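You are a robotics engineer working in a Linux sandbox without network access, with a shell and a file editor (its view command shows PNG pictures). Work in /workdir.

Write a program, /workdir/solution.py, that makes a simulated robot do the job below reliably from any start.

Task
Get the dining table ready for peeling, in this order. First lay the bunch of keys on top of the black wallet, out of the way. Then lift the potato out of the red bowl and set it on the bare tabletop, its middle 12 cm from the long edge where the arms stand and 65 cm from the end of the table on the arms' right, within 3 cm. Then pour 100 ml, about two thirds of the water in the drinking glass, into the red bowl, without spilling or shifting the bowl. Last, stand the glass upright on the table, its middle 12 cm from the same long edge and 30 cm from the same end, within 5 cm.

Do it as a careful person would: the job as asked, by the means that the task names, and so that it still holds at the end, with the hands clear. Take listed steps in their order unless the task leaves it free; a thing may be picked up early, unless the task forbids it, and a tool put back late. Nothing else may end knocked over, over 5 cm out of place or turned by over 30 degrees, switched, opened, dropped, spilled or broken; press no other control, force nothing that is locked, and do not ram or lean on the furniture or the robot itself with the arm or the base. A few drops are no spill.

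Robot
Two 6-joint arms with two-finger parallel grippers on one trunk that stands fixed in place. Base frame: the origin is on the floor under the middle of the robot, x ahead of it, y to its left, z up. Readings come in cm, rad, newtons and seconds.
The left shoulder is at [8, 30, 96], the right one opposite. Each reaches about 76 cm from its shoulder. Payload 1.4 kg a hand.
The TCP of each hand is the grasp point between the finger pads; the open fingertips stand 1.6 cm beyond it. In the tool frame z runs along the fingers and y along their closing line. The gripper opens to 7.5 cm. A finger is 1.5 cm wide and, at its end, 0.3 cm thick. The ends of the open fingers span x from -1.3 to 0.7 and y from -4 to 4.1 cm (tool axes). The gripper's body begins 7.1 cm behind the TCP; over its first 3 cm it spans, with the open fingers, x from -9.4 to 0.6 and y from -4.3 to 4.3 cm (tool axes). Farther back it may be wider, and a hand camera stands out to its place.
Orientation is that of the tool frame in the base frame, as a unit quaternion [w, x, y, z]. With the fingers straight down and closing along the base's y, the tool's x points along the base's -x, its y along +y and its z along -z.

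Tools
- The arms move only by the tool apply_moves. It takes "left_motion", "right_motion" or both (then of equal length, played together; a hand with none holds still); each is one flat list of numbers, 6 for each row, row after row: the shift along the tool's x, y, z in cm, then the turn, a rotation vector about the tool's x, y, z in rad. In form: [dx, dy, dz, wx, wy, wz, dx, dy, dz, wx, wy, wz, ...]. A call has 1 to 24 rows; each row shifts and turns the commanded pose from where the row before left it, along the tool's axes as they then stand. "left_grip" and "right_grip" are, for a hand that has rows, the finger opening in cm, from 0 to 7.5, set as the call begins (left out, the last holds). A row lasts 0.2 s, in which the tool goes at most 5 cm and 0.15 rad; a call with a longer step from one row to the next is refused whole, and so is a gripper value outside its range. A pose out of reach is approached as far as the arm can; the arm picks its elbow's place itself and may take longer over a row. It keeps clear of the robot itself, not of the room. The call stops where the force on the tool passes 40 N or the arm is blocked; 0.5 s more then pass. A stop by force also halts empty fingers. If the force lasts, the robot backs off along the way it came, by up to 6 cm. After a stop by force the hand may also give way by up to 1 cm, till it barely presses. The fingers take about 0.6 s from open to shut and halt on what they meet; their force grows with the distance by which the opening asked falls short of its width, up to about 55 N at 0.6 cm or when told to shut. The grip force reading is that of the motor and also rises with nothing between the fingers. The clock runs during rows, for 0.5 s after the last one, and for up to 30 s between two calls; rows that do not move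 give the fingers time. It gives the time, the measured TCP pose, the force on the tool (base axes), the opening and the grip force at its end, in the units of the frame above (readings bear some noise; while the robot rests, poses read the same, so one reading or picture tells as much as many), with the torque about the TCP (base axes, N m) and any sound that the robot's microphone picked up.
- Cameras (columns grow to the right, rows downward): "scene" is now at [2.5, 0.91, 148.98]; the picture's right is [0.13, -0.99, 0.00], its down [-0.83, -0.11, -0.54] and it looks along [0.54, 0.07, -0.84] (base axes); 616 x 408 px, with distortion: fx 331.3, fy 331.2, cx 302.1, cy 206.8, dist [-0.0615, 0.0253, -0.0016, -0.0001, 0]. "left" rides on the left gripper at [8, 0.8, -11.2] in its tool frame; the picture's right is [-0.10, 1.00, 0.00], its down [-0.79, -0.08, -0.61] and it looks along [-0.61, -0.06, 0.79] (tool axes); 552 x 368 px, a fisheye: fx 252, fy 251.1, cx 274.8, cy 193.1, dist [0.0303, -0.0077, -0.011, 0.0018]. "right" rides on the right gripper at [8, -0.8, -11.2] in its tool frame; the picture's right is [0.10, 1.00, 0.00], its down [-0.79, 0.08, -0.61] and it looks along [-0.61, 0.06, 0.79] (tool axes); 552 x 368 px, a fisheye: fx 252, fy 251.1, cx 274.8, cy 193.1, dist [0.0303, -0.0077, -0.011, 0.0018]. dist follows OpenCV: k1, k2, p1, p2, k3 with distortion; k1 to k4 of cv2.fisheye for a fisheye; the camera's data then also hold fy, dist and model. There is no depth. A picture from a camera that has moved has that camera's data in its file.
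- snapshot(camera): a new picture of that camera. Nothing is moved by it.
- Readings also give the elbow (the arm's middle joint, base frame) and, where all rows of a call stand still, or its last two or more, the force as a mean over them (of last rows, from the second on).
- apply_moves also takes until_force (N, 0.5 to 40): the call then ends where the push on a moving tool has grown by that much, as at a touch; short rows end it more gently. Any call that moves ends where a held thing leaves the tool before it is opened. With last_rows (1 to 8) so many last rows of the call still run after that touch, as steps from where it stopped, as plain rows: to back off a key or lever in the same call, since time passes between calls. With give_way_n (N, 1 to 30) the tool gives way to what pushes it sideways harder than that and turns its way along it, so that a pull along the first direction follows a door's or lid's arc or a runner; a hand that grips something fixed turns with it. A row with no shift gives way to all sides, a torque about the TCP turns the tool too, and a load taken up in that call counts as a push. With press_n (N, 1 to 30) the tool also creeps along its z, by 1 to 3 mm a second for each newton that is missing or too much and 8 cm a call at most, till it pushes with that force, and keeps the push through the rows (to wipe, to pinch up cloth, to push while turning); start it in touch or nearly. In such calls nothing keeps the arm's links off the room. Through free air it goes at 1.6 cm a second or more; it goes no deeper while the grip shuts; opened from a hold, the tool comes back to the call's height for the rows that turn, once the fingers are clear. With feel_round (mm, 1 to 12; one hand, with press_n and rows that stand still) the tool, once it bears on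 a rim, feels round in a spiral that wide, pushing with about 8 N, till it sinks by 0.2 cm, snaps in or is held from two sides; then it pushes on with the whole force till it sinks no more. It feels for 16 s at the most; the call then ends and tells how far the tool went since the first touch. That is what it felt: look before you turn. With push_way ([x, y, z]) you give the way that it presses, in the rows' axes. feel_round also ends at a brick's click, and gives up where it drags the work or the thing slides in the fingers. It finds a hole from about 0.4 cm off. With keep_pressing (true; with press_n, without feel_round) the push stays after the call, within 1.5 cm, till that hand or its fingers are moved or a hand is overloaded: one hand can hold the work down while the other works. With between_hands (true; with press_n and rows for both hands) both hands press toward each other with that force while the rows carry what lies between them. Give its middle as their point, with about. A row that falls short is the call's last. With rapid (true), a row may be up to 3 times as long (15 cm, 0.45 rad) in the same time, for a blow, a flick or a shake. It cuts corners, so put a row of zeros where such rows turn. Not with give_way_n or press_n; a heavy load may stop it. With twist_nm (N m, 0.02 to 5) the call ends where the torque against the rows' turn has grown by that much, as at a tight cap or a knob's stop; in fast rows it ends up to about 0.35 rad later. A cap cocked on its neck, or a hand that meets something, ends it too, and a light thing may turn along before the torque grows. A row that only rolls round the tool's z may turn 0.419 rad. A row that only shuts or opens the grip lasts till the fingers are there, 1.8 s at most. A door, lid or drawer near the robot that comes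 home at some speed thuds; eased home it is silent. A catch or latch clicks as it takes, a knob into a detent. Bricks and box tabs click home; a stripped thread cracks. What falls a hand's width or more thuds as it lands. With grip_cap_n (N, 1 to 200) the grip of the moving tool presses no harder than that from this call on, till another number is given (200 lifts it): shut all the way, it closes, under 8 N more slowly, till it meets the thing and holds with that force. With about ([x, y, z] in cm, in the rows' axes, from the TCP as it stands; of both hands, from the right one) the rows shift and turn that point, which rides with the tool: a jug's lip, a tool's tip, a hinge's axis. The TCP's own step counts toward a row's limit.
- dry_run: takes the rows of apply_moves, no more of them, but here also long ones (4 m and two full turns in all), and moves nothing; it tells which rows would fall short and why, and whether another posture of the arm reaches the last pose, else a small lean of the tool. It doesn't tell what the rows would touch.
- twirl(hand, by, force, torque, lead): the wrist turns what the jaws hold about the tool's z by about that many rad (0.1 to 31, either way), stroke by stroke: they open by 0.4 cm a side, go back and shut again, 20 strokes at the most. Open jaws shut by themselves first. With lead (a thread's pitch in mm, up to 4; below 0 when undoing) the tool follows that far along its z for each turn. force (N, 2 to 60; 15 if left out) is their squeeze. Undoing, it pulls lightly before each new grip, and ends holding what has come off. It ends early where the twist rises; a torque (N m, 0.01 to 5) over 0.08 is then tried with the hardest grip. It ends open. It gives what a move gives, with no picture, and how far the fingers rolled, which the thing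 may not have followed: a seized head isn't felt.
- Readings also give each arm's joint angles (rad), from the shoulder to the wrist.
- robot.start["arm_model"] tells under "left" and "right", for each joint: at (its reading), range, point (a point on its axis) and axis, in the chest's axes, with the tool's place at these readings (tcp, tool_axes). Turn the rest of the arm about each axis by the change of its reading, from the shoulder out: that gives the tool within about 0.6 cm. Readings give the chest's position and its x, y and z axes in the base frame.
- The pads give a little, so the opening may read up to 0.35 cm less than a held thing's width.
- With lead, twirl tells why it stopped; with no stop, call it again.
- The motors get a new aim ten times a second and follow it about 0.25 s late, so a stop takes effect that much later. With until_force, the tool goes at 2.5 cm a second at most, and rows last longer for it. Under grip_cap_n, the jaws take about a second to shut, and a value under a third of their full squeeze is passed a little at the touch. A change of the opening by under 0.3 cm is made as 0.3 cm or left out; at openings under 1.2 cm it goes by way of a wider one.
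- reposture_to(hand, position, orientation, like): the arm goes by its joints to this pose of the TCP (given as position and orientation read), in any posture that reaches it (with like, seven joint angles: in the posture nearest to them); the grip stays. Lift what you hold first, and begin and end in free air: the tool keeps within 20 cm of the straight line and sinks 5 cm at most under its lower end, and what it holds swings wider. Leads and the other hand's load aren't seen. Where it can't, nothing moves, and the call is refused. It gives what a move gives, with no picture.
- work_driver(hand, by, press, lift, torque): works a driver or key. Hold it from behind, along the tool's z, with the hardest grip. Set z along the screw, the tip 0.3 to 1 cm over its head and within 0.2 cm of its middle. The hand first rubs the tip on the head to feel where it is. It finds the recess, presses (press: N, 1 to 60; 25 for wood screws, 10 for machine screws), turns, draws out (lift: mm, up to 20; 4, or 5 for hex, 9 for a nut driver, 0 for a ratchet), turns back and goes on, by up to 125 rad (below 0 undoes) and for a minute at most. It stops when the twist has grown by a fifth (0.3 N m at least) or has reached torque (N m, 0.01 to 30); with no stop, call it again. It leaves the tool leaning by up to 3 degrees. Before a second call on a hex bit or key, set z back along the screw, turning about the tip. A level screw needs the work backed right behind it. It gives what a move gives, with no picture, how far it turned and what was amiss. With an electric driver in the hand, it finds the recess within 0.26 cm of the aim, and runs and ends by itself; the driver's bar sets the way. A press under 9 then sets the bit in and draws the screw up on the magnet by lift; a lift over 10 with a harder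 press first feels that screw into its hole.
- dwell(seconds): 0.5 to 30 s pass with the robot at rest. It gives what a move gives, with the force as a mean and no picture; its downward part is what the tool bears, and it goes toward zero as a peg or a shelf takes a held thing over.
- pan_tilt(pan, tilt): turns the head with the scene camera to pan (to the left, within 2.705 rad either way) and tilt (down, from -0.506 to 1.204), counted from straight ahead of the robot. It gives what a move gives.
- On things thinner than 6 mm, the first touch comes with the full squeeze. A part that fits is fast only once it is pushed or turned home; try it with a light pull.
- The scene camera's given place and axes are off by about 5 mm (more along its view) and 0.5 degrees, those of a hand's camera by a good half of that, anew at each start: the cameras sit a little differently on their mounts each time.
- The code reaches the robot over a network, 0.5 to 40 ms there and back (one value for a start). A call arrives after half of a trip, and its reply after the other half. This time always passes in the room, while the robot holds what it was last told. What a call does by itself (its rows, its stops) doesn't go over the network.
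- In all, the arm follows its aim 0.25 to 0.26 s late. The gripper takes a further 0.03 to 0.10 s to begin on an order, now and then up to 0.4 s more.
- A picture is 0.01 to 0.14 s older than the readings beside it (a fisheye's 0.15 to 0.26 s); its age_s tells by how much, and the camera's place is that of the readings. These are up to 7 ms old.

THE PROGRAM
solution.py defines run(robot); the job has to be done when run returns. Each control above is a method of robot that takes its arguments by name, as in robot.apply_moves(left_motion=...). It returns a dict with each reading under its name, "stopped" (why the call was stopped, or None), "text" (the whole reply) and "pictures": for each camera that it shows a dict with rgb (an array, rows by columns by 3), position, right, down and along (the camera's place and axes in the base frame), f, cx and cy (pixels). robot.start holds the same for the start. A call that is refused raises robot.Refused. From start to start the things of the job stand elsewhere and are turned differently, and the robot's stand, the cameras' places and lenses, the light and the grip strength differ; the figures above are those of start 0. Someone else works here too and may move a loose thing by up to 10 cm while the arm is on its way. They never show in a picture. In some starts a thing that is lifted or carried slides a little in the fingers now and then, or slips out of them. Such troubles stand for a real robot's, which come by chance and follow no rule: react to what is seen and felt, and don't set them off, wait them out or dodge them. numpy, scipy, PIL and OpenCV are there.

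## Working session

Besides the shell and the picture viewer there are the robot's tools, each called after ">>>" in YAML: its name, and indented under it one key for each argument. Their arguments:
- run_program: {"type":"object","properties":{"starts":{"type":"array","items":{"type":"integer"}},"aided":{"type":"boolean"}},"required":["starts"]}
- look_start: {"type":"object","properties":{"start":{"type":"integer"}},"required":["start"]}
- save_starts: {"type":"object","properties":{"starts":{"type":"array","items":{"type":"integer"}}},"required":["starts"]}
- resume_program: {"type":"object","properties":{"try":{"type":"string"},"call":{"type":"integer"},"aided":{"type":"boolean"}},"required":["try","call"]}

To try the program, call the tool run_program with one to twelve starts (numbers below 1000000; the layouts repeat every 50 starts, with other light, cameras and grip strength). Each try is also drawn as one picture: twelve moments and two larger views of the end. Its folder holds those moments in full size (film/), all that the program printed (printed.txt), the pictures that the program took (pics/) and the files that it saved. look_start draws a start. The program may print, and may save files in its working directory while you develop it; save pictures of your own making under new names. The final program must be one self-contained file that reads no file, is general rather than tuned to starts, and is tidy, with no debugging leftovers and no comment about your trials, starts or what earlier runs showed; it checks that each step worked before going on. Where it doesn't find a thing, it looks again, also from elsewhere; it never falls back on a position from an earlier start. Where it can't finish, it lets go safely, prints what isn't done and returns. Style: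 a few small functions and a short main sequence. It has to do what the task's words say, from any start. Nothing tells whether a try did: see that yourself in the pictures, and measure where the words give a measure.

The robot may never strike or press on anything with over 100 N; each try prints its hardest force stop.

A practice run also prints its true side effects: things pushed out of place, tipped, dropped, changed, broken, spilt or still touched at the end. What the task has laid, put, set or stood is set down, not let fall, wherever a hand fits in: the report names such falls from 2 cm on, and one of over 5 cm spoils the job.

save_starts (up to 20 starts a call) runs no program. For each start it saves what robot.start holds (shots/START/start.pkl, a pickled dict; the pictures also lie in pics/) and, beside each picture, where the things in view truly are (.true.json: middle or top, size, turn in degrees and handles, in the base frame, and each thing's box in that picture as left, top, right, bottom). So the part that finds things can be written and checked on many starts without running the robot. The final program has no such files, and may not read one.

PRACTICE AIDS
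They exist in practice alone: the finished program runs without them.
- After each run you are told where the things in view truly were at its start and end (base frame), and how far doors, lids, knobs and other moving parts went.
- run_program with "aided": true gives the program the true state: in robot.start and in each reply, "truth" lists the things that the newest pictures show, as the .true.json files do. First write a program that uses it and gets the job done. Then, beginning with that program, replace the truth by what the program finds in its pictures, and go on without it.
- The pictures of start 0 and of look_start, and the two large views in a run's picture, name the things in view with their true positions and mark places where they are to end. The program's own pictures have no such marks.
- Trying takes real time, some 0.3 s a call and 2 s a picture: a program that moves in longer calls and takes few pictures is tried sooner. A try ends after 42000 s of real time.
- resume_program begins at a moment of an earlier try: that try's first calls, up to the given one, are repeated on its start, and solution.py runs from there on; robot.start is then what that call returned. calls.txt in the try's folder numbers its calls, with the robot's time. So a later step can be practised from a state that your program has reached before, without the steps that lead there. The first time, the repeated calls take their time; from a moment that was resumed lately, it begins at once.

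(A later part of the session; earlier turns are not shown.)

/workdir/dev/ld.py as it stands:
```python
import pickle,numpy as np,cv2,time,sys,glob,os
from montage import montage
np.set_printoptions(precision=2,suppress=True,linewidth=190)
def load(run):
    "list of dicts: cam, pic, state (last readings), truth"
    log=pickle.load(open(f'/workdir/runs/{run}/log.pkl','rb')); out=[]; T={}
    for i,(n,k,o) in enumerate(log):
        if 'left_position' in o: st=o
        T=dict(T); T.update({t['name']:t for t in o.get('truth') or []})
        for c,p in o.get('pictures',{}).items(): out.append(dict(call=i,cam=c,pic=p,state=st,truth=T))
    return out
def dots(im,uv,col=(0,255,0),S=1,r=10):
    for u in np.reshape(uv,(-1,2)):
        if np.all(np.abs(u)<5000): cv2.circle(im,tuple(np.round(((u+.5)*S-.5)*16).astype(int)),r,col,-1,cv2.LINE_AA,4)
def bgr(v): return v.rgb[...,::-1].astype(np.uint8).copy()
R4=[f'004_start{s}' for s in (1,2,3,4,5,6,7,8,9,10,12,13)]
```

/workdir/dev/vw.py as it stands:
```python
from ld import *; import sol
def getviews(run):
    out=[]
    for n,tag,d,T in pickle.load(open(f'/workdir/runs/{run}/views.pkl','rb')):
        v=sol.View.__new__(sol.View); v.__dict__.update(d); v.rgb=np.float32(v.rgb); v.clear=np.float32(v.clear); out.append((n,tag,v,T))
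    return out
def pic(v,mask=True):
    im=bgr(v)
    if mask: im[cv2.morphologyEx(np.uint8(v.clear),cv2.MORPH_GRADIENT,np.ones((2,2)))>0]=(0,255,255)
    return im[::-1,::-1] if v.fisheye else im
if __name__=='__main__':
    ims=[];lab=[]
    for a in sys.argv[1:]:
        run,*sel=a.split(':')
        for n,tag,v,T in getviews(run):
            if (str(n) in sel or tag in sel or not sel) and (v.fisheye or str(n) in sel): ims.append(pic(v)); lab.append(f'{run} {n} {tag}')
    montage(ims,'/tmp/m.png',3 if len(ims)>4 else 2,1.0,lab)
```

```bash
cd /workdir/dev; cat p3_arm.py; cat dbg.py; cat pv.py; cat t8.py; cat lg.py
```

```text
# ---------------------------------------------------------------- the arms

JOINTS = [0, 1, 3, 4, 5, 6]                  # the third reading is no joint
LOOSE = [0, 4, 5, 6]                         # joints whose readings are off, and by about how much
LOOSE_BY = np.radians([0.4, 4, 1.5, 4])
STICKING = np.radians([0.2, 0.6, 0, 0.35, 0.35, 0.25, 0.25])    # how far each joint trails its aim
PARKED = np.array([-1.2, 0.1, 0, 1.5, 0.9, 1.57, 0])
ELBOW, BENT = 3, 1.0                         # with less bend than this in its elbow the arm swings easily
OPEN = 7.5
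CLEAR = 18.0                                 # at this height over the table the hand clears everything
FINGER_TIP = np.array([0.7, 0, 1.6])         # the corner that touches first, in tool axes
FINGER_EDGES = np.array([np.linspace(a, b, 16) for a, b in (
    ((-4.22, 3.75, -4), (-1.58, 3.75, 0.3)), ((0.7, 4.02, 1.5), (0.7, 4.36, -0.8)),
    ((0.7, 4.36, -0.8), (0.7, 5.7, -4.2)))])
FINGER_BODY = np.array([(0.9, 0, 1.9), (-1.6, 0, 1.9), (0.9, 0.6, 1.9),
                        (0.9, 2.6, -4.5), (0.9, 2.8, -6.5), (-5.5, 0, -6.5)])


def hand_axes(heading, pitch):
    """Tool axes with the fingers along a heading, pitched down, and closing level."""
    return Rotation.from_euler("ZY", [heading, np.pi / 2 + pitch]).as_matrix()


def eased(count):
    share = np.linspace(0, 1, count + 1)
    return share * share * (3 - 2 * share)


class Arm:
    """One arm. All poses are true ones: the joint offsets found so far are taken into account."""

    def __init__(self, robot, side):
        self.robot, self.side, self.state = robot, side, robot.start
        model, chest = robot.start["arm_model"][side], np.array(robot.start["chest position"])
        self.home, self.limits = np.array(model["at"]), np.array(model["range"])
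        self.hinges, self.pivots = np.array(model["axis"]), model["point"] + chest
        self.home_tool = model["tcp"] + chest, turn(turn_of(np.transpose(model["tool_axes"])))
        self.offsets, self.lead, self.sightings = np.zeros(7), np.zeros(7), []
        self.mount = self.eye = self.load = None

    def read(self, name):
        return np.array(self.state[f"{self.side}_{name}"])

    def chain(self, joints):
        """Tool position and axes, and each joint's pivot and hinge, by the arm's model."""
        spin, shift, pivots, hinges = np.eye(3), np.zeros(3), [], []
        for step, pivot, hinge in zip(turn(self.hinges * (joints - self.home)[:, None]), self.pivots, self.hinges):
            pivots.append(spin @ pivot + shift)
            hinges.append(spin @ hinge)
            spin, shift = spin @ step, shift + spin @ (pivot - step @ pivot)
        return spin @ self.home_tool[0] + shift, spin @ self.home_tool[1], np.array(pivots), np.array(hinges)

    def drift(self):
        """The offsets turn the hand everywhere, but leave its position right in the home posture."""
        return self.chain(self.home + self.offsets)[0] - self.home_tool[0]

    def pose(self):
        position, axes = self.chain(self.read("joint angles") + self.offsets)[:2]
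        return position - self.drift(), axes

    def joints_for(self, position, axes, joints=None):
        """The joint readings at a pose, or None where it is out of reach."""
        joints, goal = np.array(self.home if joints is None else joints), position + self.drift()
        for _ in range(40):
            at, now, pivots, hinges = self.chain(joints + self.offsets)
            miss = np.r_[goal - at, 20 * turn_of(axes @ now.T)]
            if norm(miss) < 0.005:
                return joints
            rates = np.c_[np.cross(hinges, at - pivots), 20 * hinges][JOINTS]
            step = np.linalg.solve(rates @ rates.T + 0.3 * np.eye(6), rates @ miss)
            joints[JOINTS] = np.clip(joints[JOINTS] + step * min(1, 0.4 / norm(step)),
                                     *(self.limits[JOINTS] + [0.04, -0.04]).T)
        return None

    def bend(self, position, axes):
        """The elbow's angle at a pose; zero where it is out of reach."""
        joints = self.joints_for(position, axes)
        return 0 if joints is None else joints[ELBOW]

    def bearing(self, point):
        return np.arctan2(point[1] - self.pivots[0, 1], point[0] - self.pivots[0, 0])

    def play(self, postures, grip=None, **options):
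        """Go through a list of joint postures, one row each, aiming ahead by the joints' friction."""
        poses = []
        for joints, step in zip(postures, np.diff(postures, axis=0, prepend=postures[:1])):
            self.lead = np.clip(self.lead + 3 * step, -STICKING, STICKING)
            poses.append(self.chain(joints + self.lead)[:2])
        rows = [np.r_[a.T @ (q - p), turn_of(a.T @ b)] for (p, a), (q, b) in zip(poses, poses[1:])]
        if grip is not None:
            options[f"{self.side}_grip"] = float(grip)
        self.state = self.robot.apply_moves(**{f"{self.side}_motion": np.ravel(rows).tolist()}, **options)
        if self.state["stopped"]:
            self.lead = np.zeros(7)
        return self.state["stopped"]

    def travel(self, posture_at, speed=12, spin=0.35, **options):
        """Follow a path of postures (a function of 0..1) at a mean speed in cm/s and rad/s, in gentle calls."""
        postures = np.array([posture_at(share) for share in np.linspace(0, 1, 9)])
        poses, bends = [self.chain(joints)[:2] for joints in postures], postures[:, ELBOW]
        rows = 40 * max(*(max(norm(q - p) / speed, norm(turn_of(b @ a.T)) / spin)
                          for (p, a), (q, b) in zip(poses, poses[1:])),
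                        *abs(np.diff(bends)) / (0.3 * np.minimum(bends[1:], bends[:-1]) ** 2 + 0.05))
        calls = int(rows // 24) + 1
        for call in range(calls):
            shares = (call + eased(max(2, int(np.ceil(rows / calls))))) / calls
            stopped = self.play([posture_at(share) for share in shares], **options)
            if stopped:
                return stopped
        return None

    def swing(self, joints):
        start = self.read("joint angles")
        return self.travel(lambda share: start + share * (joints - start))

    def postures(self, pose_at):
        """The path of postures that merges from where the hand is into a path of poses (both functions of 0..1)."""
        start = self.read("joint angles")

        def on_path(share):
            joints = self.joints_for(*pose_at(share), start)
            if joints is None:
                raise Failed(f"the {self.side} arm does not reach far enough")
            return joints

        joining = self.joints_for(*pose_at(0), start)
        off = 0 if joining is None else start - joining
        return lambda share: on_path(share) + (1 - share) * off if share else start

    def move(self, position, axes=None, **options):
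        here, now = self.pose()
        twist = np.zeros(3) if axes is None else turn_of(axes @ now.T)
        path = self.postures(lambda share: (here + share * (position - here), turn(share * twist) @ now))
        return self.travel(path, **options)

    def settle(self, position, axes, within=0.25, **options):
        """Move, and make up for what the soft joints fall short."""
        for _ in range(5):
            stopped = self.move(position, axes, **options)
            here, now = self.pose()
            if stopped or max(norm(here - position), 12 * norm(turn_of(axes @ now.T))) < within:
                break
        return stopped

    def within_reach(self, position, axes):
        """The position, drawn in toward the shoulder till the elbow is well bent."""
        for back in circle(np.arange(0, 15, 0.5), self.bearing(position), 0):
            if self.bend(position - back, axes) > BENT:
                return position - back
        raise Failed(f"the {self.side} arm does not reach far enough")

    def rise(self, height, **options):
        """Go up to a height over the table, if the hand is lower."""
        here, axes = self.pose()
        if here[2] < TOP + height - 1:
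            return self.move(self.within_reach(xyz(*here[:2], TOP + height), axes), **options)

    def fly(self, position, axes):
        """Go to a pose; if it is not near, by way of a height that clears all the things."""
        if norm((position - self.pose()[0])[:2]) > 4:
            self.rise(CLEAR)
            above = self.within_reach(xyz(*position[:2], max(position[2], TOP + CLEAR)), axes)
            self.swing(self.joints_for(above, axes))
        if self.move(self.within_reach(position, axes), axes):
            raise Failed(f"the {self.side} arm is blocked")

    def park(self):
        """Swing the arm aside, clear of the table and out of the head's view."""
        if norm(self.read("joint angles") - PARKED) > 0.2:
            self.rise(CLEAR)
            self.swing(PARKED)

    def poise(self, position, axes):
        """Come to rest just above a pose."""
        self.settle(position + 2.2 * UP, axes, within=0.4, speed=5)

    def touch_down(self, position, axes, below, firm=0.45):
        """From just above, go down till the hand trails its aim by firm cm. Returns how much more it trails.

        The first step only takes up the joints' friction.
        """
        trail = 0
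        for height in (1, -below, -below - 0.7, -below - 1.4):
            if self.move(position + height * UP, axes, speed=3):
                return 0
            trail = max(0, trail) + self.pose()[0][2] - position[2] - height
            if height < 0 and trail > firm:
                break
        return max(0, trail - firm)

    def rest(self, seconds):
        self.state = self.robot.dwell(seconds=seconds)

    def grip(self, width, rows=5, **options):
        self.play([self.read("joint angles")] * (rows + 1), width, **options)
        return float(self.read("width"))

    def look(self):
        """A picture from the hand's camera, with the gripper masked out."""
        self.rest(0.5)
        view = View(self.robot.snapshot(camera=self.side)["pictures"][self.side])
        position, axes = self.chain(self.read("joint angles"))[:2]
        view.place, view.axes = axes.T @ (view.place - position), axes.T @ view.axes
        if self.mount is None:
            self.mount = mount_shift(view)
        view.place += self.mount
        for side in (1, -1):
            view.hide((FINGER_BODY + [0, self.read("width") / 2 - 0.15, 0]) * [1, side, 1], 3)
        view.hide(grid([1.0, -9.4], [-6.3, -3, 0, 3, 6.3], [-5.4, -8, -11]), 3)
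        self.eye = view.place, view.axes
        return self.placed(view)

    def placed(self, view):
        """Put the latest view's camera where the hand truly is."""
        position, axes = self.pose()
        view.place, view.axes = position + axes @ self.eye[0], axes @ self.eye[1]
        return view

    def calibrate(self, view):
        """Refit the joint offsets, with the orientation that the room's lines give in one more view."""
        axes = true_axes(view, 4 if len(self.sightings) > 1 else 13) @ self.eye[1].T
        self.sightings.append((self.read("joint angles"), axes))

        def misses(loose):
            self.offsets[LOOSE] = loose
            off = [turn_of(self.chain(joints + self.offsets)[1] @ seen.T) for joints, seen in self.sightings]
            return np.r_[np.ravel(off) / np.radians(0.3), 0.5 * loose / LOOSE_BY]

        self.offsets[LOOSE] = least_squares(misses, self.offsets[LOOSE], loss="soft_l1", x_scale=0.01).x
        return self.placed(view)


def mount_shift(view):
    """How far a hand camera sits off its given place, by the open fingers' outline (view in tool axes)."""
    edges, shift = np.concatenate([FINGER_EDGES, FINGER_EDGES * [1, -1, 1]]), np.zeros(3)
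    for sigma, spread in ((2.5, 0.25), (1.0, 0.1)):
        slopes = view.slopes(GREY, sigma)
        shift = climb(lambda s: abs(view.edge(slopes, edges - s[:, None, None])[0]).mean((1, 2))
                      - 0.1 * np.square(s).sum(1), shift, [spread] * 3, 12)[0]
    return shift




import pickle,time as _t
np.set_printoptions(precision=2,suppress=True,linewidth=170)
NAMES={'keys':'bunch of keys'}
class Rec:
    def __init__(s,robot):
        s.r=robot; s.log=[('start',{},robot.start)]; s.start=robot.start; s.Refused=robot.Refused; s.truth={}; s.note(robot.start); s.views=[]
    def note(s,o): s.truth.update({t['name']:t for t in o.get('truth') or []})
    def __getattr__(s,n):
        def f(**k):
            o=getattr(s.r,n)(**k); s.log.append((n,k,o)); s.note(o)
            if o.get('stopped'): print('   [call',len(s.log)-1,'stopped:',o['stopped'],']')
            if 'sound' in o.get('text','').lower(): print('   [call',len(s.log)-1,[l for l in o['text'].split('\n') if 'sound' in l.lower()],']')
            return o
        return f
    def save(s): pickle.dump(s.log,open('log.pkl','wb')); pickle.dump(s.views,open('views.pkl','wb'))
REC=[None]
def N(): return len(REC[0].log)-1
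def show(a,tag=''):
    p,R=a.pose(); print(N(),tag,a.side,'t',a.state['time'],'at',p,'ypr',Rotation.from_matrix(R@hand_axes(0,0).T).as_euler('ZYX',degrees=True),'w',a.read('width'),a.read('gripper_force'))
def keep(view,tag):
    d=dict(view.__dict__); d['rgb']=np.uint8(d['rgb']); d['clear']=np.uint8(d['clear']); REC[0].views.append((N(),tag,d,dict(REC[0].truth)))
def _wrapfind(cls):
    f=cls.find
    def g(s,view,lo,hi,kn=None):
        p,q=f(s,view,lo,hi,kn); t=REC[0].truth.get(NAMES.get(s.name,s.name))
        e=np.r_[p[:2]-t['centre'][:2],p[2]-79,(np.degrees(p[3])-t['yaw']+90)%180-90] if t else p
        if view.fisheye or s is BOWL and N()>90 or q<s.sure[0]+.1 or (t and q>s.sure[0] and norm(e[:2])>1.2): print(N(),'  hand' if view.fisheye else '  head',s.name,'q %.2f'%q,e,'at',p[:2])
        if view.fisheye or s is BOWL: keep(view,s.name)
        return p,q
    cls.find=g
_wrapfind(Bunch); _wrapfind(Solid)
def _trace(name,after):
    f=globals()[name]
    def g(*a,**k):
        o=f(*a,**k); after(o,*a); return o
    globals()[name]=g
_trace('water_level',lambda o,*a:print(N(),'  level %.2f q %.2f ml %.1f'%(*o,water_held(o[0]))))
_trace('find_table',lambda o,*a:print(N(),'table',o[0]-(np.array(REC[0].truth['dining table']['top'])-[41,70,0] if REC[0].truth else 0),'%.2f'%o[1]))
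_trace('set_down',lambda o,sc,arm,*a:print(N(),'set down at',a[0]))
_hv=Scene.hand_view
def hv(s,arm):
    v=_hv(s,arm)
    if arm.load and arm.load.thing is GLASS: keep(v,'held'); REC[0].views[-1][2].update(hand=arm.pose(),load=(arm.load.foot,arm.load.axes))
    return v
Scene.hand_view=hv
def _hg(o,view,foot,axes):
    t=REC[0].truth.get('glass'); print(N(),'  held slide',o,'tilt %.1f'%np.degrees(np.arccos(axes[2,2])),*([t['tilt'],'err',foot+axes@(o+5.5*UP)-t['centre']] if t else []))
_trace('held_glass',_hg)
_trace('pouring_path',lambda o,sc,arm:print(N(),'path',np.round(o.args[2:],2),'elbow %.2f'%arm.bend(*o(1.4)),'foot',arm.load.foot))
_take=take
def take(scene,arm,thing,foot,*a):
    t=REC[0].truth.get(NAMES.get(thing.name,thing.name)); p,A=arm.pose()
    try: _take(scene,arm,thing,foot,*a)
    finally: print(N(),'took',thing.name,arm.side,'tcp-truth',p-t['centre'] if t else p,'then',arm.pose()[0]-p,'w',arm.read('width'),'pitch %.0f'%np.degrees(-np.arcsin(A[2,2])),*(['delta %.0f'%((t['yaw']-np.degrees(heading_of(A)))%360)] if t else []))
_run=run
def run(robot):
    robot=REC[0]=Rec(robot); t=_t.process_time()
    try: _run(robot)
    finally: robot.save(); print('calls',N(),'cpu %.0f'%(_t.process_time()-t))
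from vw import *
import glob
ims=[];lab=[]
for a in sys.argv[1:]:
  for d in sorted(glob.glob(f'/workdir/runs/{a}*')):
    run=d.split('/')[-1]; V=getviews(run)
    G=[(n,v) for n,tag,v,T in V if tag=='glass' and v.fisheye]
    if G:
        n,v=G[-1]; ims.append(cv2.resize(pic(v,False)[170:368,40:400],None,fx=1.5,fy=1.5,interpolation=cv2.INTER_CUBIC)); lab.append(f'{run} {n}')
montage(ims,'/tmp/m.png',3,1.0,lab)
from vw import *; from sol import *
import glob
ims=[];lab=[]
for d in sorted(glob.glob('/workdir/runs/03[167]*')):
    run=d.split('/')[-1]; V=getviews(run); H=[(n,v,T) for n,tag,v,T in V if tag=='held' and (v.hand[1]@v.load[1])[2,2]>.99]
    G=[(n,v,T) for n,tag,v,T in V if tag=='glass' and v.fisheye]
    out=[]
    for n,v,T in (H[0],H[-1]):
        v.unmask(); p,A=v.hand; foot,axes=p+A@v.load[0],A@v.load[1]
        s,q=held_glass(v,foot,axes); foot=foot+axes@s
        sl=v.slopes(WATER,1.0); eye=axes.T@(v.place-foot); b=np.arctan2(eye[1],eye[0])
        hs=np.arange(0,10,.02); near=v.edge(sl,foot+circle(bore(hs[:,None]),b+np.linspace(-1,1,16),hs[:,None])@axes.T)[0].mean(1)
        far=v.edge(sl,foot+circle(bore(hs[:,None]),b+np.pi+np.linspace(-1,1,16),hs[:,None])@axes.T)[0].mean(1)
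        fl=hs[hs<1.6][near[hs<1.6].argmax()]; k=hs>2; a=hs[k][near[k].argmin()]; c=hs[k][far[k].argmax()]
        out.append('eye %.1f floor %.2f near %.2f (%.2f) far %.2f (%.2f) ml %.1f'%(eye[2],fl,a,near[k].min(),c,far[k].max(),water_held(a-fl+.85)))
        if n==H[-1][0] and run[:3]=='037' and len(ims)<8:
            im=cv2.resize(bgr(v),None,fx=3,fy=3,interpolation=cv2.INTER_CUBIC)
            for h,col in((fl,(0,0,255)),(a,(0,255,0))):
                for x,y in v.project(foot+circle(bore(h),np.linspace(0,6.3,14),h)@axes.T): cv2.circle(im,(int(3*x+1),int(3*y+1)),1,col,-1)
            ims.append(im[120:520,620:1020][::-1,::-1]); lab.append(run)
            n,v,T=G[-1]; pose,_=GLASS.find(v,np.array(T['glass']['centre'][:2])-2,np.array(T['glass']['centre'][:2])+2); h,_=water_level(v,pose)
            im=cv2.resize(bgr(v),None,fx=6,fy=6,interpolation=cv2.INTER_CUBIC); c=v.project(pose[:3]+3*UP)*6
            for h,col in((.85,(0,0,255)),(h,(0,255,0))):
                for x,y in v.project(pose[:3]+circle(bore(h),np.linspace(0,6.3,14),h)): cv2.circle(im,(int(6*x+2.5),int(6*y+2.5)),1,col,-1)
            ims.append(im[int(c[1])-200:int(c[1])+200,int(c[0])-200:int(c[0])+200][::-1,::-1]); lab.append('')
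    print(run,*out,sep=' | ')
montage(ims,'/tmp/m.png',4,1.0,lab)
print([round(water_held(11,np.radians(t)),1) for t in range(68,80)])
from ld import *
run,side,a,b=sys.argv[1],sys.argv[2],int(sys.argv[3]),int(sys.argv[4])
log=pickle.load(open(f'/workdir/runs/{run}/log.pkl','rb'))
for i,(n,k,o) in list(enumerate(log))[a:b]:
    T=[ (t['name'],t['centre'],t['yaw'],t['tilt']) for t in o.get('truth') or [] if len(sys.argv)>5 and sys.argv[5] in t['name']]
    if side+'_position' in o: print(i,n,len(k.get(side+'_motion',[]))//6,{x:y for x,y in k.items() if 'motion' not in x},'t',o['time'],o[side+'_position'],'F',o[side+'_contact_force'],'w',o[side+'_width'],o[side+'_gripper_force'],o['stopped'] or '',*T)
    else: print(i,n,k,*T)
```

```bash
cd /workdir/dev; cat p2_things.py; python3 pv.py 054
```

```text
# ---------------------------------------------------------------- the things

WOOD, STEEL, BLACK, BLUE, BRASS = (140, 100, 78), (130, 128, 124), (42, 42, 42), (65, 85, 150), (145, 115, 50)
WALLET_SIZE = np.array([10.6, 8.8, 1.8])


def tints(rgb):
    """Brightness, red over green and green over blue, all as logarithms."""
    return np.log(np.float32(rgb) + 15) @ np.float32([[0.075, 1, 0], [0.075, -1, 1], [0.075, 0, -1]])


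def paint_keys(x, y):
    """Three keys fanned out from a ring, the middle one along x: their colours, where they are, and how high."""
    ring = np.hypot(x + 2.3, y)
    layers = [(abs(ring - 1.15) < 0.12, STEEL, 0)]
    for angle, raised, head, blade in ((-0.56, -0.22, BLUE, STEEL), (0, 0, STEEL, BRASS), (0.56, 0.3, BLACK, STEEL)):
        along = (x + 2.3) * np.cos(angle) + y * np.sin(angle)
        aside = y * np.cos(angle) - (x + 2.3) * np.sin(angle)
        layers += [((abs(along - 4.2) < 1.45) & (abs(aside) < 0.42), blade, raised),
                   ((along - 1.85) ** 4 + aside ** 4 < 1.15 ** 4, head, raised)]
    image = np.zeros(x.shape + (5,), np.float32)
    for inside, colour, raised in layers:
        image[inside] = *colour, 1, raised
    return image[..., :3], image[..., 3], image[..., 4]


def off_wallet(wallet, points):
    """How far points lie outside the outline of the wallet at a pose; below zero inside it."""
    beyond = abs((points - wallet[:3]) @ turn(wallet[3] * UP))[..., :2] - WALLET_SIZE[:2] / 2
    return np.maximum(beyond[..., 0], beyond[..., 1])


class Bunch:
    """The keys, found by their colours: on the table, on the wallet or leaning on it. A pose is (x, y, z, yaw)."""

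    name, radius, height = "keys", 3.7, 0.7
    level, step, yaws = TOP + 0.52, 0.4, np.radians(np.arange(0, 360, 22.5))
    sure = (0.5, 0.45)                       # the scores that count as found, from the head and from a hand

    def __init__(self):
        fine = self.step / 8
        x, y = np.mgrid[-9:9:fine, -9:9:fine]
        colours, covered, raised = paint_keys(x, y)
        away, nearest = distance_transform_edt(1 - covered, fine, return_indices=True)
        used = (away < 3 * self.step) & (np.indices(x.shape) % 8 == 0).all(0)
        self.points = xyz(x, y, raised[tuple(nearest)])[used]
        self.on_wood, self.on_black = [tints(blur(colours + (1 - covered[..., None]) * ground, 4))[used]
                                       for ground in (WOOD, BLACK)]

    def likeness(self, view, image, wallet, poses):
        """Correlation with the picture for each pose, apart from what the wallet's own outline explains."""
        points = poses[:, None, :3] + self.points @ turn(-poses[:, 3:] * UP)
        off = off_wallet(wallet, poses[:, None, :3])
        leaning = (off < 3.3) * (1 - off_wallet(wallet, points) / (abs(off) + 3.3))
        points[..., 2] += WALLET_SIZE[2] * np.where(off < 0, 1, leaning)
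        seen, weight, dark = np.split(sample(image, view.project(points)), [3, 4], -1)
        share = weight / (weight.sum(1, keepdims=True) + 1e-6)

        def mean(values):
            return share.transpose(0, 2, 1) @ values

        a, b, c = [t - mean(t) for t in (seen, self.on_wood + dark * (self.on_black - self.on_wood), dark)]
        a, b = [t - c * (mean(t * c) / (mean(c * c) + 0.001)) for t in (a, b)]
        ab, aa, bb = [mean(t).sum((1, 2)) for t in (a * b, a * a, b * b)]
        return ab / np.sqrt((aa + 0.002) * (bb + 0.002)) * np.minimum(1, 1.3 * weight.mean((1, 2)))

    def find(self, view, low, high, known):
        """The best pose between two corners (x, y), given the known poses of other things, and its likeness."""
        wallet, bare = known.get(WALLET, np.zeros(4)), copy.copy(view)
        bare.clear = np.ones_like(view.clear)
        bare.hide(wallet[:3] + (grid([-0.5, 0.5], [-0.5, 0.5], [0, 1]) * WALLET_SIZE) @ turn(-wallet[3] * UP))
        per_cm = view.focal[0] / norm(xyz(*(low + high) / 2, TOP) - view.place)
        coarse, fine = [np.dstack([tints(blur(view.rgb, sigma)), view.clear, blur(1 - bare.clear, sigma + 0.5)])
                        for sigma in np.maximum(0.5, np.array([0.6, 0.3]) * self.step * per_cm)]
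        xs, ys = [np.arange(a, b, 2 * self.step) for a, b in zip(low, high)]
        pose = best_of(lambda p: self.likeness(view, coarse, wallet, p), grid(xs, ys, [self.level], self.yaws))
        return climb(lambda p: self.likeness(view, fine, wallet, p) - 0.3 * (p[:, 2] - self.level) ** 2,
                     pose, [self.step, self.step, 0.3, 0.15])


class Solid:
    """A thing found by its cues: lines inside which a mix of the log colours is higher. A pose is (x, y, z, yaw)."""

    def __init__(self, name, cues, radius, height, rough, turns, sure):
        self.name, self.cues, self.radius, self.height = name, cues, radius, height
        self.rough, self.yaws, self.sure = rough, np.radians(np.arange(0, turns, 22.5)), sure

    def matcher(self, view, sigma):
        """A function that scores feet and axes of the thing against a view, blurred by so many pixels."""
        slopes = [view.slopes(mix, sigma) for mix, _ in self.cues]

        def match(feet, axes):
            eye = np.einsum("nji,nj->ni", axes, view.place - feet)
            lines = {line: feet[:, None] + line(eye) @ axes.transpose(0, 2, 1) for _, line in self.cues}
            return np.mean([view.edge(slope, lines[line])[0].mean(1)
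                            for slope, (_, line) in zip(slopes, self.cues)], 0)
        return match

    def standing(self, view, sigma):
        """A function that scores poses on the table."""
        match = self.matcher(view, sigma)
        return lambda poses: match(poses[:, :3], turn(poses[:, 3:4] * UP)) - 0.1 * (poses[:, 2] - TOP) ** 2

    def find(self, view, low, high, _known):
        """The best pose (of the foot's middle) between two corners (x, y), and its score."""
        per_cm = view.focal[0] / norm(xyz(*(low + high) / 2, TOP) - view.place)
        step = 0.4 if len(self.yaws) == 1 and view.fisheye else 0.8
        xs, ys = [np.arange(a, b, step) for a, b in zip(low, high)]
        coarse = self.standing(view, max(1.5, 0.45 * step * per_cm))
        fine, fits = self.standing(view, max(1.0, self.rough * per_cm)), []
        for quarter_turn in np.split(self.yaws, range(4, len(self.yaws), 4)):
            pose = climb(coarse, best_of(coarse, grid(xs, ys, [TOP], quarter_turn)), [0.4, 0.4, 0.3, 0.15], 10)[0]
            fits.append(climb(fine, pose, [0.15, 0.15, 0.15, 0.05], 12))
        return max(fits, key=lambda fit: fit[1])


def vessel(heights, radii):
    """The outline of a round vessel. Outlines run anticlockwise, for eyes given in the thing's own frame."""
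    z = np.linspace(heights[0], heights[-1], 16)
    r = np.interp(z, heights, radii)

    def outline(eye):
        away, bearing = np.hypot(eye[:, :1], eye[:, 1:2]), np.arctan2(eye[:, 1:2], eye[:, :1])
        side = np.arccos(np.clip((r + np.gradient(r, z) * (eye[:, 2:] - z)) / away, -1, 1))
        sweep = np.linspace(0, 1, 16)[1:-1]
        rim = side[:, -1:] + sweep * (2 * np.pi * (eye[:, 2:] > z[-1]) - 2 * side[:, -1:])
        return np.concatenate([circle(r, bearing + side, z), circle(r[-1], bearing + rim, z[-1]),
                               circle(r, bearing - side, z)[:, ::-1]], 1)
    return outline


def box(length, width, height):
    """The outline of a box: the foot of its near sides, the top of its far sides, and the edges between them."""
    starts = xyz([1, -1, -1, 1], [1, 1, -1, -1], 0) * [length / 2, width / 2, 0]
    ends = np.roll(starts, -1, 0)
    middles = (starts + ends) / 2

    def outline(eye):
        raised = (eye @ middles.T < np.square(middles).sum(1))[..., None] * height * UP
        sides = np.linspace(starts + raised, ends + raised, 8, endpoint=False, axis=2)
        posts = np.linspace(ends + raised, ends + np.roll(raised, -1, 1), 3, endpoint=False, axis=2)
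        return np.concatenate([sides, posts], 2).reshape(len(eye), -1, 3)
    return outline


def egg(length, width, height):
    """The outline of an ellipsoid."""
    half, angles = np.array([length, width, height]) / 2, np.linspace(0, 2 * np.pi, 33)[:, None]

    def outline(eye):
        eye = (eye / half - UP)[:, None]
        away, aside = norm(eye)[..., None], np.cross(UP, eye)
        aside /= norm(aside)[..., None]
        ring = np.cos(angles) * aside + np.sin(angles) * np.cross(eye / away, aside)
        return (eye / away ** 2 + np.sqrt(np.maximum(1 - away ** -2, 0)) * ring + UP) * half
    return outline


def bore(height):
    """The glass's inner radius."""
    return 2.51 + 0.0514 * height


def water_floor(eye):
    """The near edge of the water's underside."""
    return circle(bore(GLASS_FLOOR), np.arctan2(eye[:, 1:2], eye[:, :1]) + np.linspace(-1.2, 1.2, 16), GLASS_FLOOR)


GLASS_FLOOR, GLASS_WALL = 0.85, vessel((0.3, 11), (2.82, 3.37))
WATER = (-1, 0.5, 0.5)                       # the colour mix that water raises

KEYS = Bunch()
WALLET = Solid("wallet", [((-1.5, 0, 1), box(*WALLET_SIZE))],
               radius=6.5, height=WALLET_SIZE[2], rough=0.18, turns=180, sure=(0.63, 0.43))
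POTATO = Solid("potato", [((-0.2, 1.4, -1), egg(8.2, 5.5, 4.4))],
               radius=4.2, height=4.4, rough=0.15, turns=180, sure=(0.55, 0.5))
BOWL = Solid("bowl", [((1, -0.6, -0.4), vessel((1.5, 3, 4.5, 5.9), (5.5, 6.35, 7.05, 7.48)))],
             radius=7.5, height=5.9, rough=0.07, turns=1, sure=(0.65, 0.68))
GLASS = Solid("glass", [((-1, 0, 0), GLASS_WALL), ((-1.3, 2, -1), GLASS_WALL), ((-1.3, 0.5, 0.5), water_floor)],
              radius=3.4, height=11, rough=0.08, turns=1, sure=(0.5, 0.42))


# ---------------------------------------------------------------- the water

def water_level(view, pose):
    """The height of the water's surface over the standing glass's foot, and how clearly it shows."""
    glass, slopes = GLASS.standing(view, 1.0), view.slopes(WATER, 1.0)

    def surface(fits):
        ring = circle(bore(fits[:, 4:]), np.linspace(0, 2 * np.pi, 40), fits[:, 4:])
        return view.edge(slopes, fits[:, None, :3] + ring)[0].mean(1)

    fit = best_of(surface, grid(*pose[:, None], np.arange(1.8, 10, 0.05)))
    fit = climb(lambda fits: 3 * glass(fits) + surface(fits), fit, [0.2, 0.2, 0.2, 0.01, 0.15])[0]
    return fit[4], surface(fit[None])[0]


def held_glass(view, foot, axes):
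    """How far the glass has slid in the fingers from a pose, along its own axes."""
    def scorer(sigma):
        match = GLASS.matcher(view, sigma)
        return lambda slides: (match(foot + slides @ axes.T, np.tile(axes, (len(slides), 1, 1)))
                               - np.square(slides / [6, 2, 30]).sum(1))

    slide = best_of(scorer(3.5), grid(np.arange(-2, 2.1, 0.5), [0], np.arange(-6, 2, 0.25)))
    return climb(scorer(1.8), slide, [0.4, 0.15, 0.25])[0]


def water_held(level, tilt=0.0):
    """The ml in the glass under a surface that meets its low side at that level."""
    edges = np.linspace(GLASS_FLOOR, level, 201)
    heights = (edges[1:] + edges[:-1]) / 2
    dry = np.clip((bore(level) - (level - heights) / np.tan(tilt + 1e-6)) / bore(heights), -1, 1)
    return np.diff(edges) @ (bore(heights) ** 2 * (np.arccos(dry) - dry * np.sqrt(1 - dry * dry)))


def tilt_to_keep(water):
    """The tilt at which so many ml stay in the glass."""
    return brentq(lambda tilt: water_held(GLASS.height, tilt) - max(water, 1), 0, np.pi / 2)
```

View /tmp/m.png

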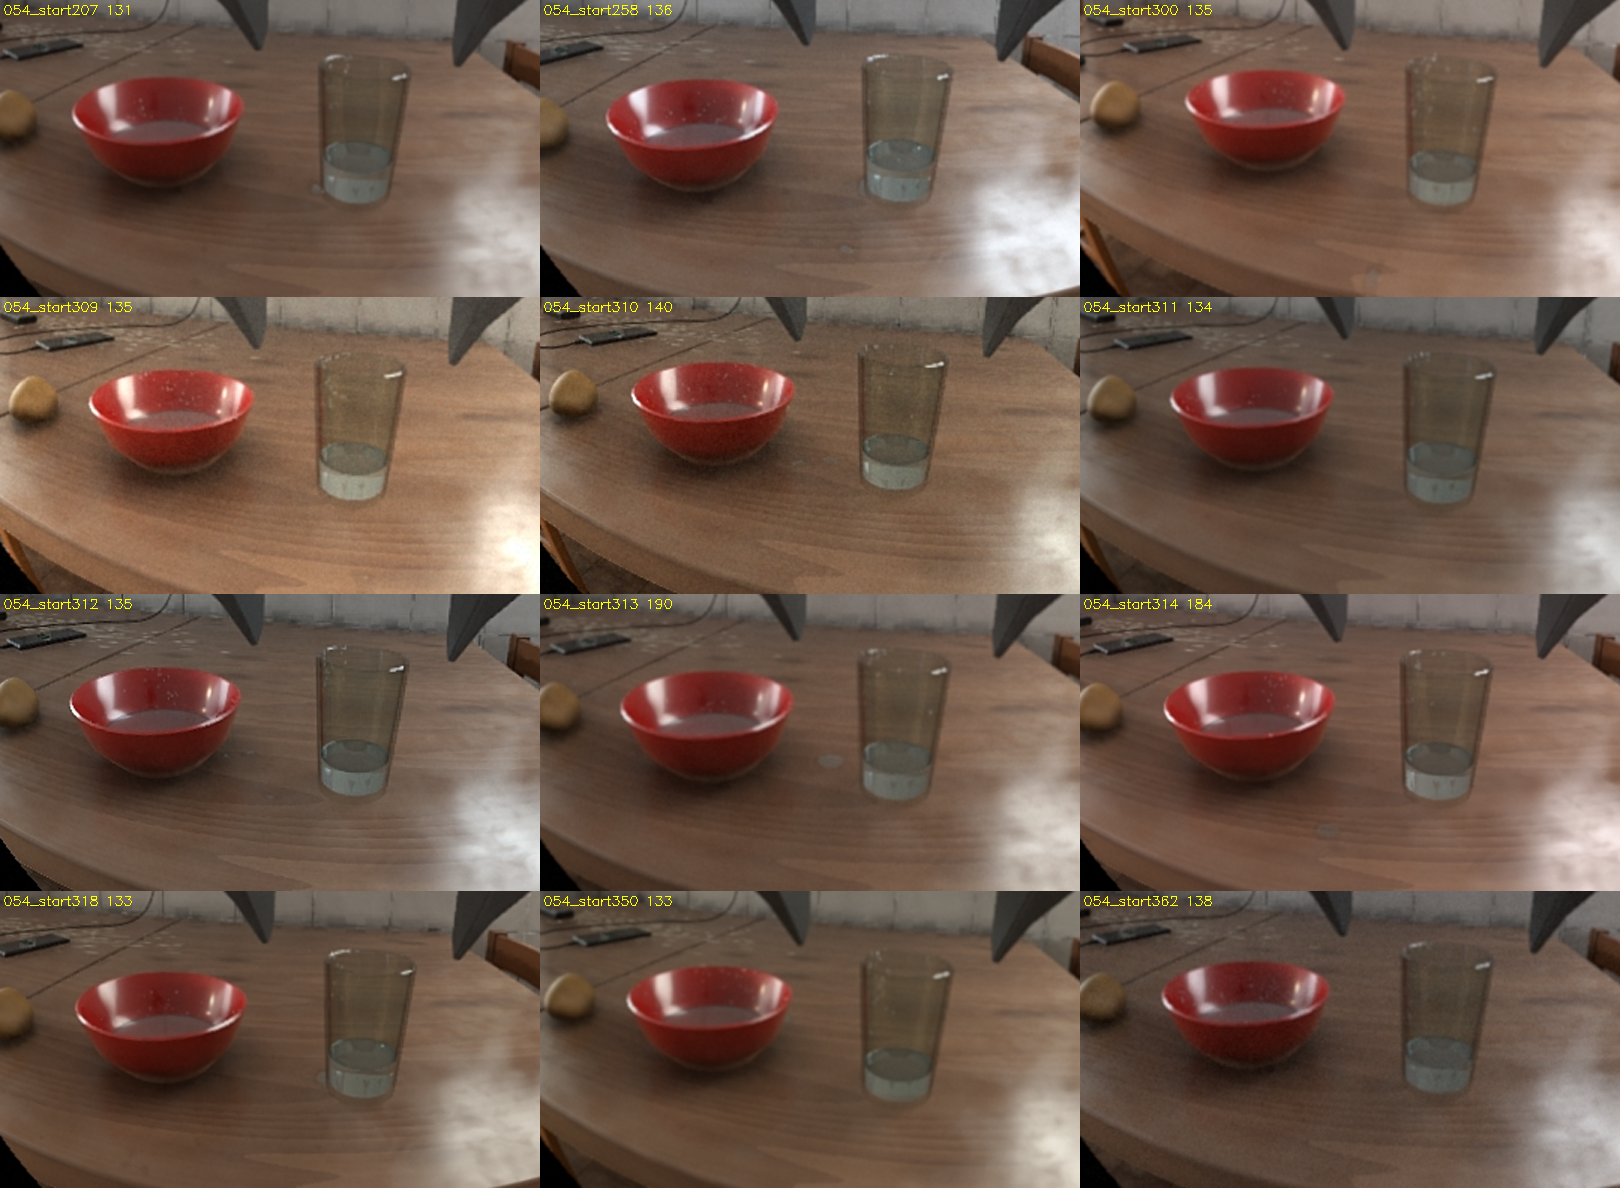

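```bash
cd /workdir/dev; for s in 300 350 312 362 313 258; do echo == $s; grep -E "level|path|held slide" ../runs/054_start$s/printed.txt; done; python3 lg.py 054_start350 right 110 126 glass
```

```text
== 300
87   level 7.32 q 0.76 ml 150.5
103   held slide [-0.43 -0.18 -0.09] tilt 1.3 2 err [-0.24  0.16  0.1 ]
112   held slide [-0.4  -0.12 -0.07] tilt 1.3 2 err [-0.25  0.27 -0.06]
112 path [0.58 0.95] elbow 1.14 foot [ 4.68 -0.    2.48]
115   held slide [-0.39 -0.15  0.03] tilt 1.3 2 err [-0.3   0.23 -0.04]
123   held slide [ 0.23 -0.08 -0.16] tilt 1.0 1 err [ 0.2   0.4  -0.26]
135   level 2.74 q 0.43 ml 40.2
== 350
88   level 7.32 q 0.78 ml 150.5
102   held slide [-0.2  -0.13 -0.  ] tilt 0.8 1 err [-0.01 -0.03  0.23]
111   held slide [-0.15 -0.04  0.02] tilt 0.7 2 err [-0.02  0.35  0.1 ]
111 path [0.72 0.95] elbow 1.15 foot [ 4.81 -0.    2.39]
114   held slide [-0.19 -0.1   0.05] tilt 0.7 2 err [-0.06  0.33  0.13]
122   held slide [-0.18 -0.11 -0.06] tilt 0.5 1 err [-0.05  0.25  0.05]
133   level 2.49 q 0.42 ml 34.8
== 312
89   level 7.30 q 0.75 ml 150.1
104   held slide [0.65 0.09 0.03] tilt 0.3 2 err [ 0.27 -0.05  0.08]
113   held slide [ 0.01 -0.04 -0.03] tilt 0.6 3 err [-0.01  0.07 -0.11]
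113 path [0.49 1.1 ] elbow 1.21 foot [5.46 0.09 2.81]
116   held slide [ 0.04 -0.03 -0.02] tilt 0.3 3 err [ 0.14  0.17 -0.14]
124   held slide [ 0.08 -0.07 -0.04] tilt 0.6 2 err [ 0.1   0.33 -0.15]
135   level 3.14 q 0.45 ml 49.1
== 362
89   level 7.24 q 0.74 ml 148.4
105   held slide [ 0.48 -0.   -0.15] tilt 0.4 1 err [ 0.38  0.21 -0.05]
114   held slide [ 0.03  0.07 -0.02] tilt 0.6 3 err [ 0.09  0.07 -0.24]
114 path [0.64 0.95] elbow 1.13 foot [ 5.47 -0.    3.15]
117   held slide [ 0.12  0.11 -0.04] tilt 0.5 2 err [ 0.19  0.09 -0.15]
125   held slide [ 0.13  0.09 -0.13] tilt 1.1 1 err [ 0.22  0.33 -0.24]
138   level 3.12 q 0.50 ml 48.7
== 313
88   level 7.41 q 0.75 ml 152.8
101   held slide [-0.42 -0.07  0.08] tilt 0.9 0 err [-0.42  0.13  0.04]
110   held slide [ 0.11 -0.02 -0.2 ] tilt 0.8 1 err [ 0.13  0.36 -0.24]
110 path [0.52 0.85] elbow 1.12 foot [ 4.91 -0.    2.29]
113   held slide [ 0.1  -0.06 -0.19] tilt 1.3 1 err [ 0.18  0.31 -0.21]
122   held slide [ 0.46  0.11 -0.18] tilt 0.2 8 err [ 0.03  0.36 -0.22]
134   level 4.55 q 0.74 ml 81.5
143   level 4.56 q 0.75 ml 81.9
156   held slide [-0.53 -0.16 -0.07] tilt 0.7 1 err [-0.71  0.02  0.02]
165   held slide [ 0.73  0.13 -0.08] tilt 0.1 1 err [-0.02 -0.07 -0.22]
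165 path [0.52 0.85] elbow 1.13 foot [ 4.85 -0.02  2.6 ]
168   held slide [ 0.05  0.08 -0.09] tilt 0.3 1 err [ 0.06  0.03 -0.24]
178   held slide [-0.03  0.05 -0.09] tilt 0.3 1 err [ 0.02  0.19 -0.21]
190   level 3.32 q 0.56 ml 53.1
== 258
87   level 7.36 q 0.76 ml 151.6
101   held slide [-0.12 -0.06 -0.21] tilt 0.7 2 err [-0.15  0.12  0.06]
110   held slide [-0.28 -0.05 -0.08] tilt 0.8 3 err [-0.23  0.25 -0.03]
110 path [0.56 0.85] elbow 1.10 foot [ 4.85 -0.    2.29]
114   held slide [-0.28 -0.12 -0.09] tilt 0.8 3 err [-0.27  0.24 -0.02]
122   held slide [-0.17 -0.09 -0.14] tilt 1.1 2 err [-0.27  0.35  0.02]
136   level 3.69 q 0.75 ml 61.7
110 dwell 0 {'seconds': 0.5} t 183.4 [63.27, -29.18, 85.84] F [4.8, -0.5, -5.5] w 6.17 32.4  ('glass', [63.2, -29.4, 85.6], -48.0, 2)
111 snapshot {'camera': 'right'} ('glass', [63.2, -29.4, 85.6], -48.0, 2)
112 apply_moves 6 {} t 185.5 [62.61, -29.03, 91.46] F [-0.1, -0.8, -6.0] w 6.17 32.4  ('glass', [62.6, -29.3, 91.2], -48.0, 2)
113 dwell 0 {'seconds': 0.5} t 186.5 [62.62, -29.02, 91.47] F [-0.4, -0.2, -4.9] w 6.17 32.4  ('glass', [62.6, -29.3, 91.2], -48.0, 2)
114 snapshot {'camera': 'right'} ('glass', [62.6, -29.3, 91.2], -48.0, 2)
115 apply_moves 13 {} t 189.9 [67.83, -24.17, 92.86] F [-7.3, 0.9, -3.9] w 6.17 32.2  ('glass', [67.8, -24.1, 92.7], -14.0, 2)
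116 apply_moves 13 {} t 193.1 [67.22, -23.53, 92.06] F [-13.8, -2.0, -6.2] w 6.17 32.6  ('glass', [67.1, -23.6, 91.9], -8.0, 37)
117 apply_moves 2 {} t 194.0 [67.45, -23.6, 92.56] F [-9.7, -1.7, -5.5] w 6.17 32.3  ('glass', [67.4, -23.7, 92.3], -9.0, 37)
118 apply_moves 24 {} t 199.4 [68.0, -22.26, 93.37] F [6.9, 2.6, -2.7] w 6.17 32.3  ('glass', [67.9, -21.9, 93.0], -3.0, 55)
119 apply_moves 16 {} t 203.2 [67.82, -24.06, 92.2] F [-2.4, 0.7, -1.0] w 6.17 31.6  ('glass', [67.8, -23.9, 92.1], -14.0, 2)
120 apply_moves 15 {} t 206.8 [63.3, -29.96, 91.72] F [4.5, -0.7, -2.0] w 6.17 32.3  ('glass', [63.3, -30.1, 91.5], -54.0, 1)
121 dwell 0 {'seconds': 0.5} t 207.8 [63.3, -29.95, 91.73] F [3.2, -0.2, -3.5] w 6.17 32.3  ('glass', [63.3, -30.1, 91.5], -54.0, 1)
122 snapshot {'camera': 'right'} ('glass', [63.3, -30.1, 91.5], -54.0, 1)
123 apply_moves 5 {} t 209.6 [63.64, -29.98, 87.11] F [0.1, 0.4, 0.5] w 6.17 32.4  ('glass', [63.6, -30.2, 87.0], -54.0, 1)
124 apply_moves 3 {} t 210.8 [63.67, -30.0, 85.75] F [0.0, -0.3, -0.4] w 6.17 31.7  ('glass', [63.6, -30.1, 85.6], -54.0, 1)
125 apply_moves 3 {} t 211.9 [63.88, -30.02, 84.67] F [-0.9, -0.8, 1.5] w 6.17 32.4  ('glass', [63.8, -30.2, 84.6], -55.0, 2)
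```

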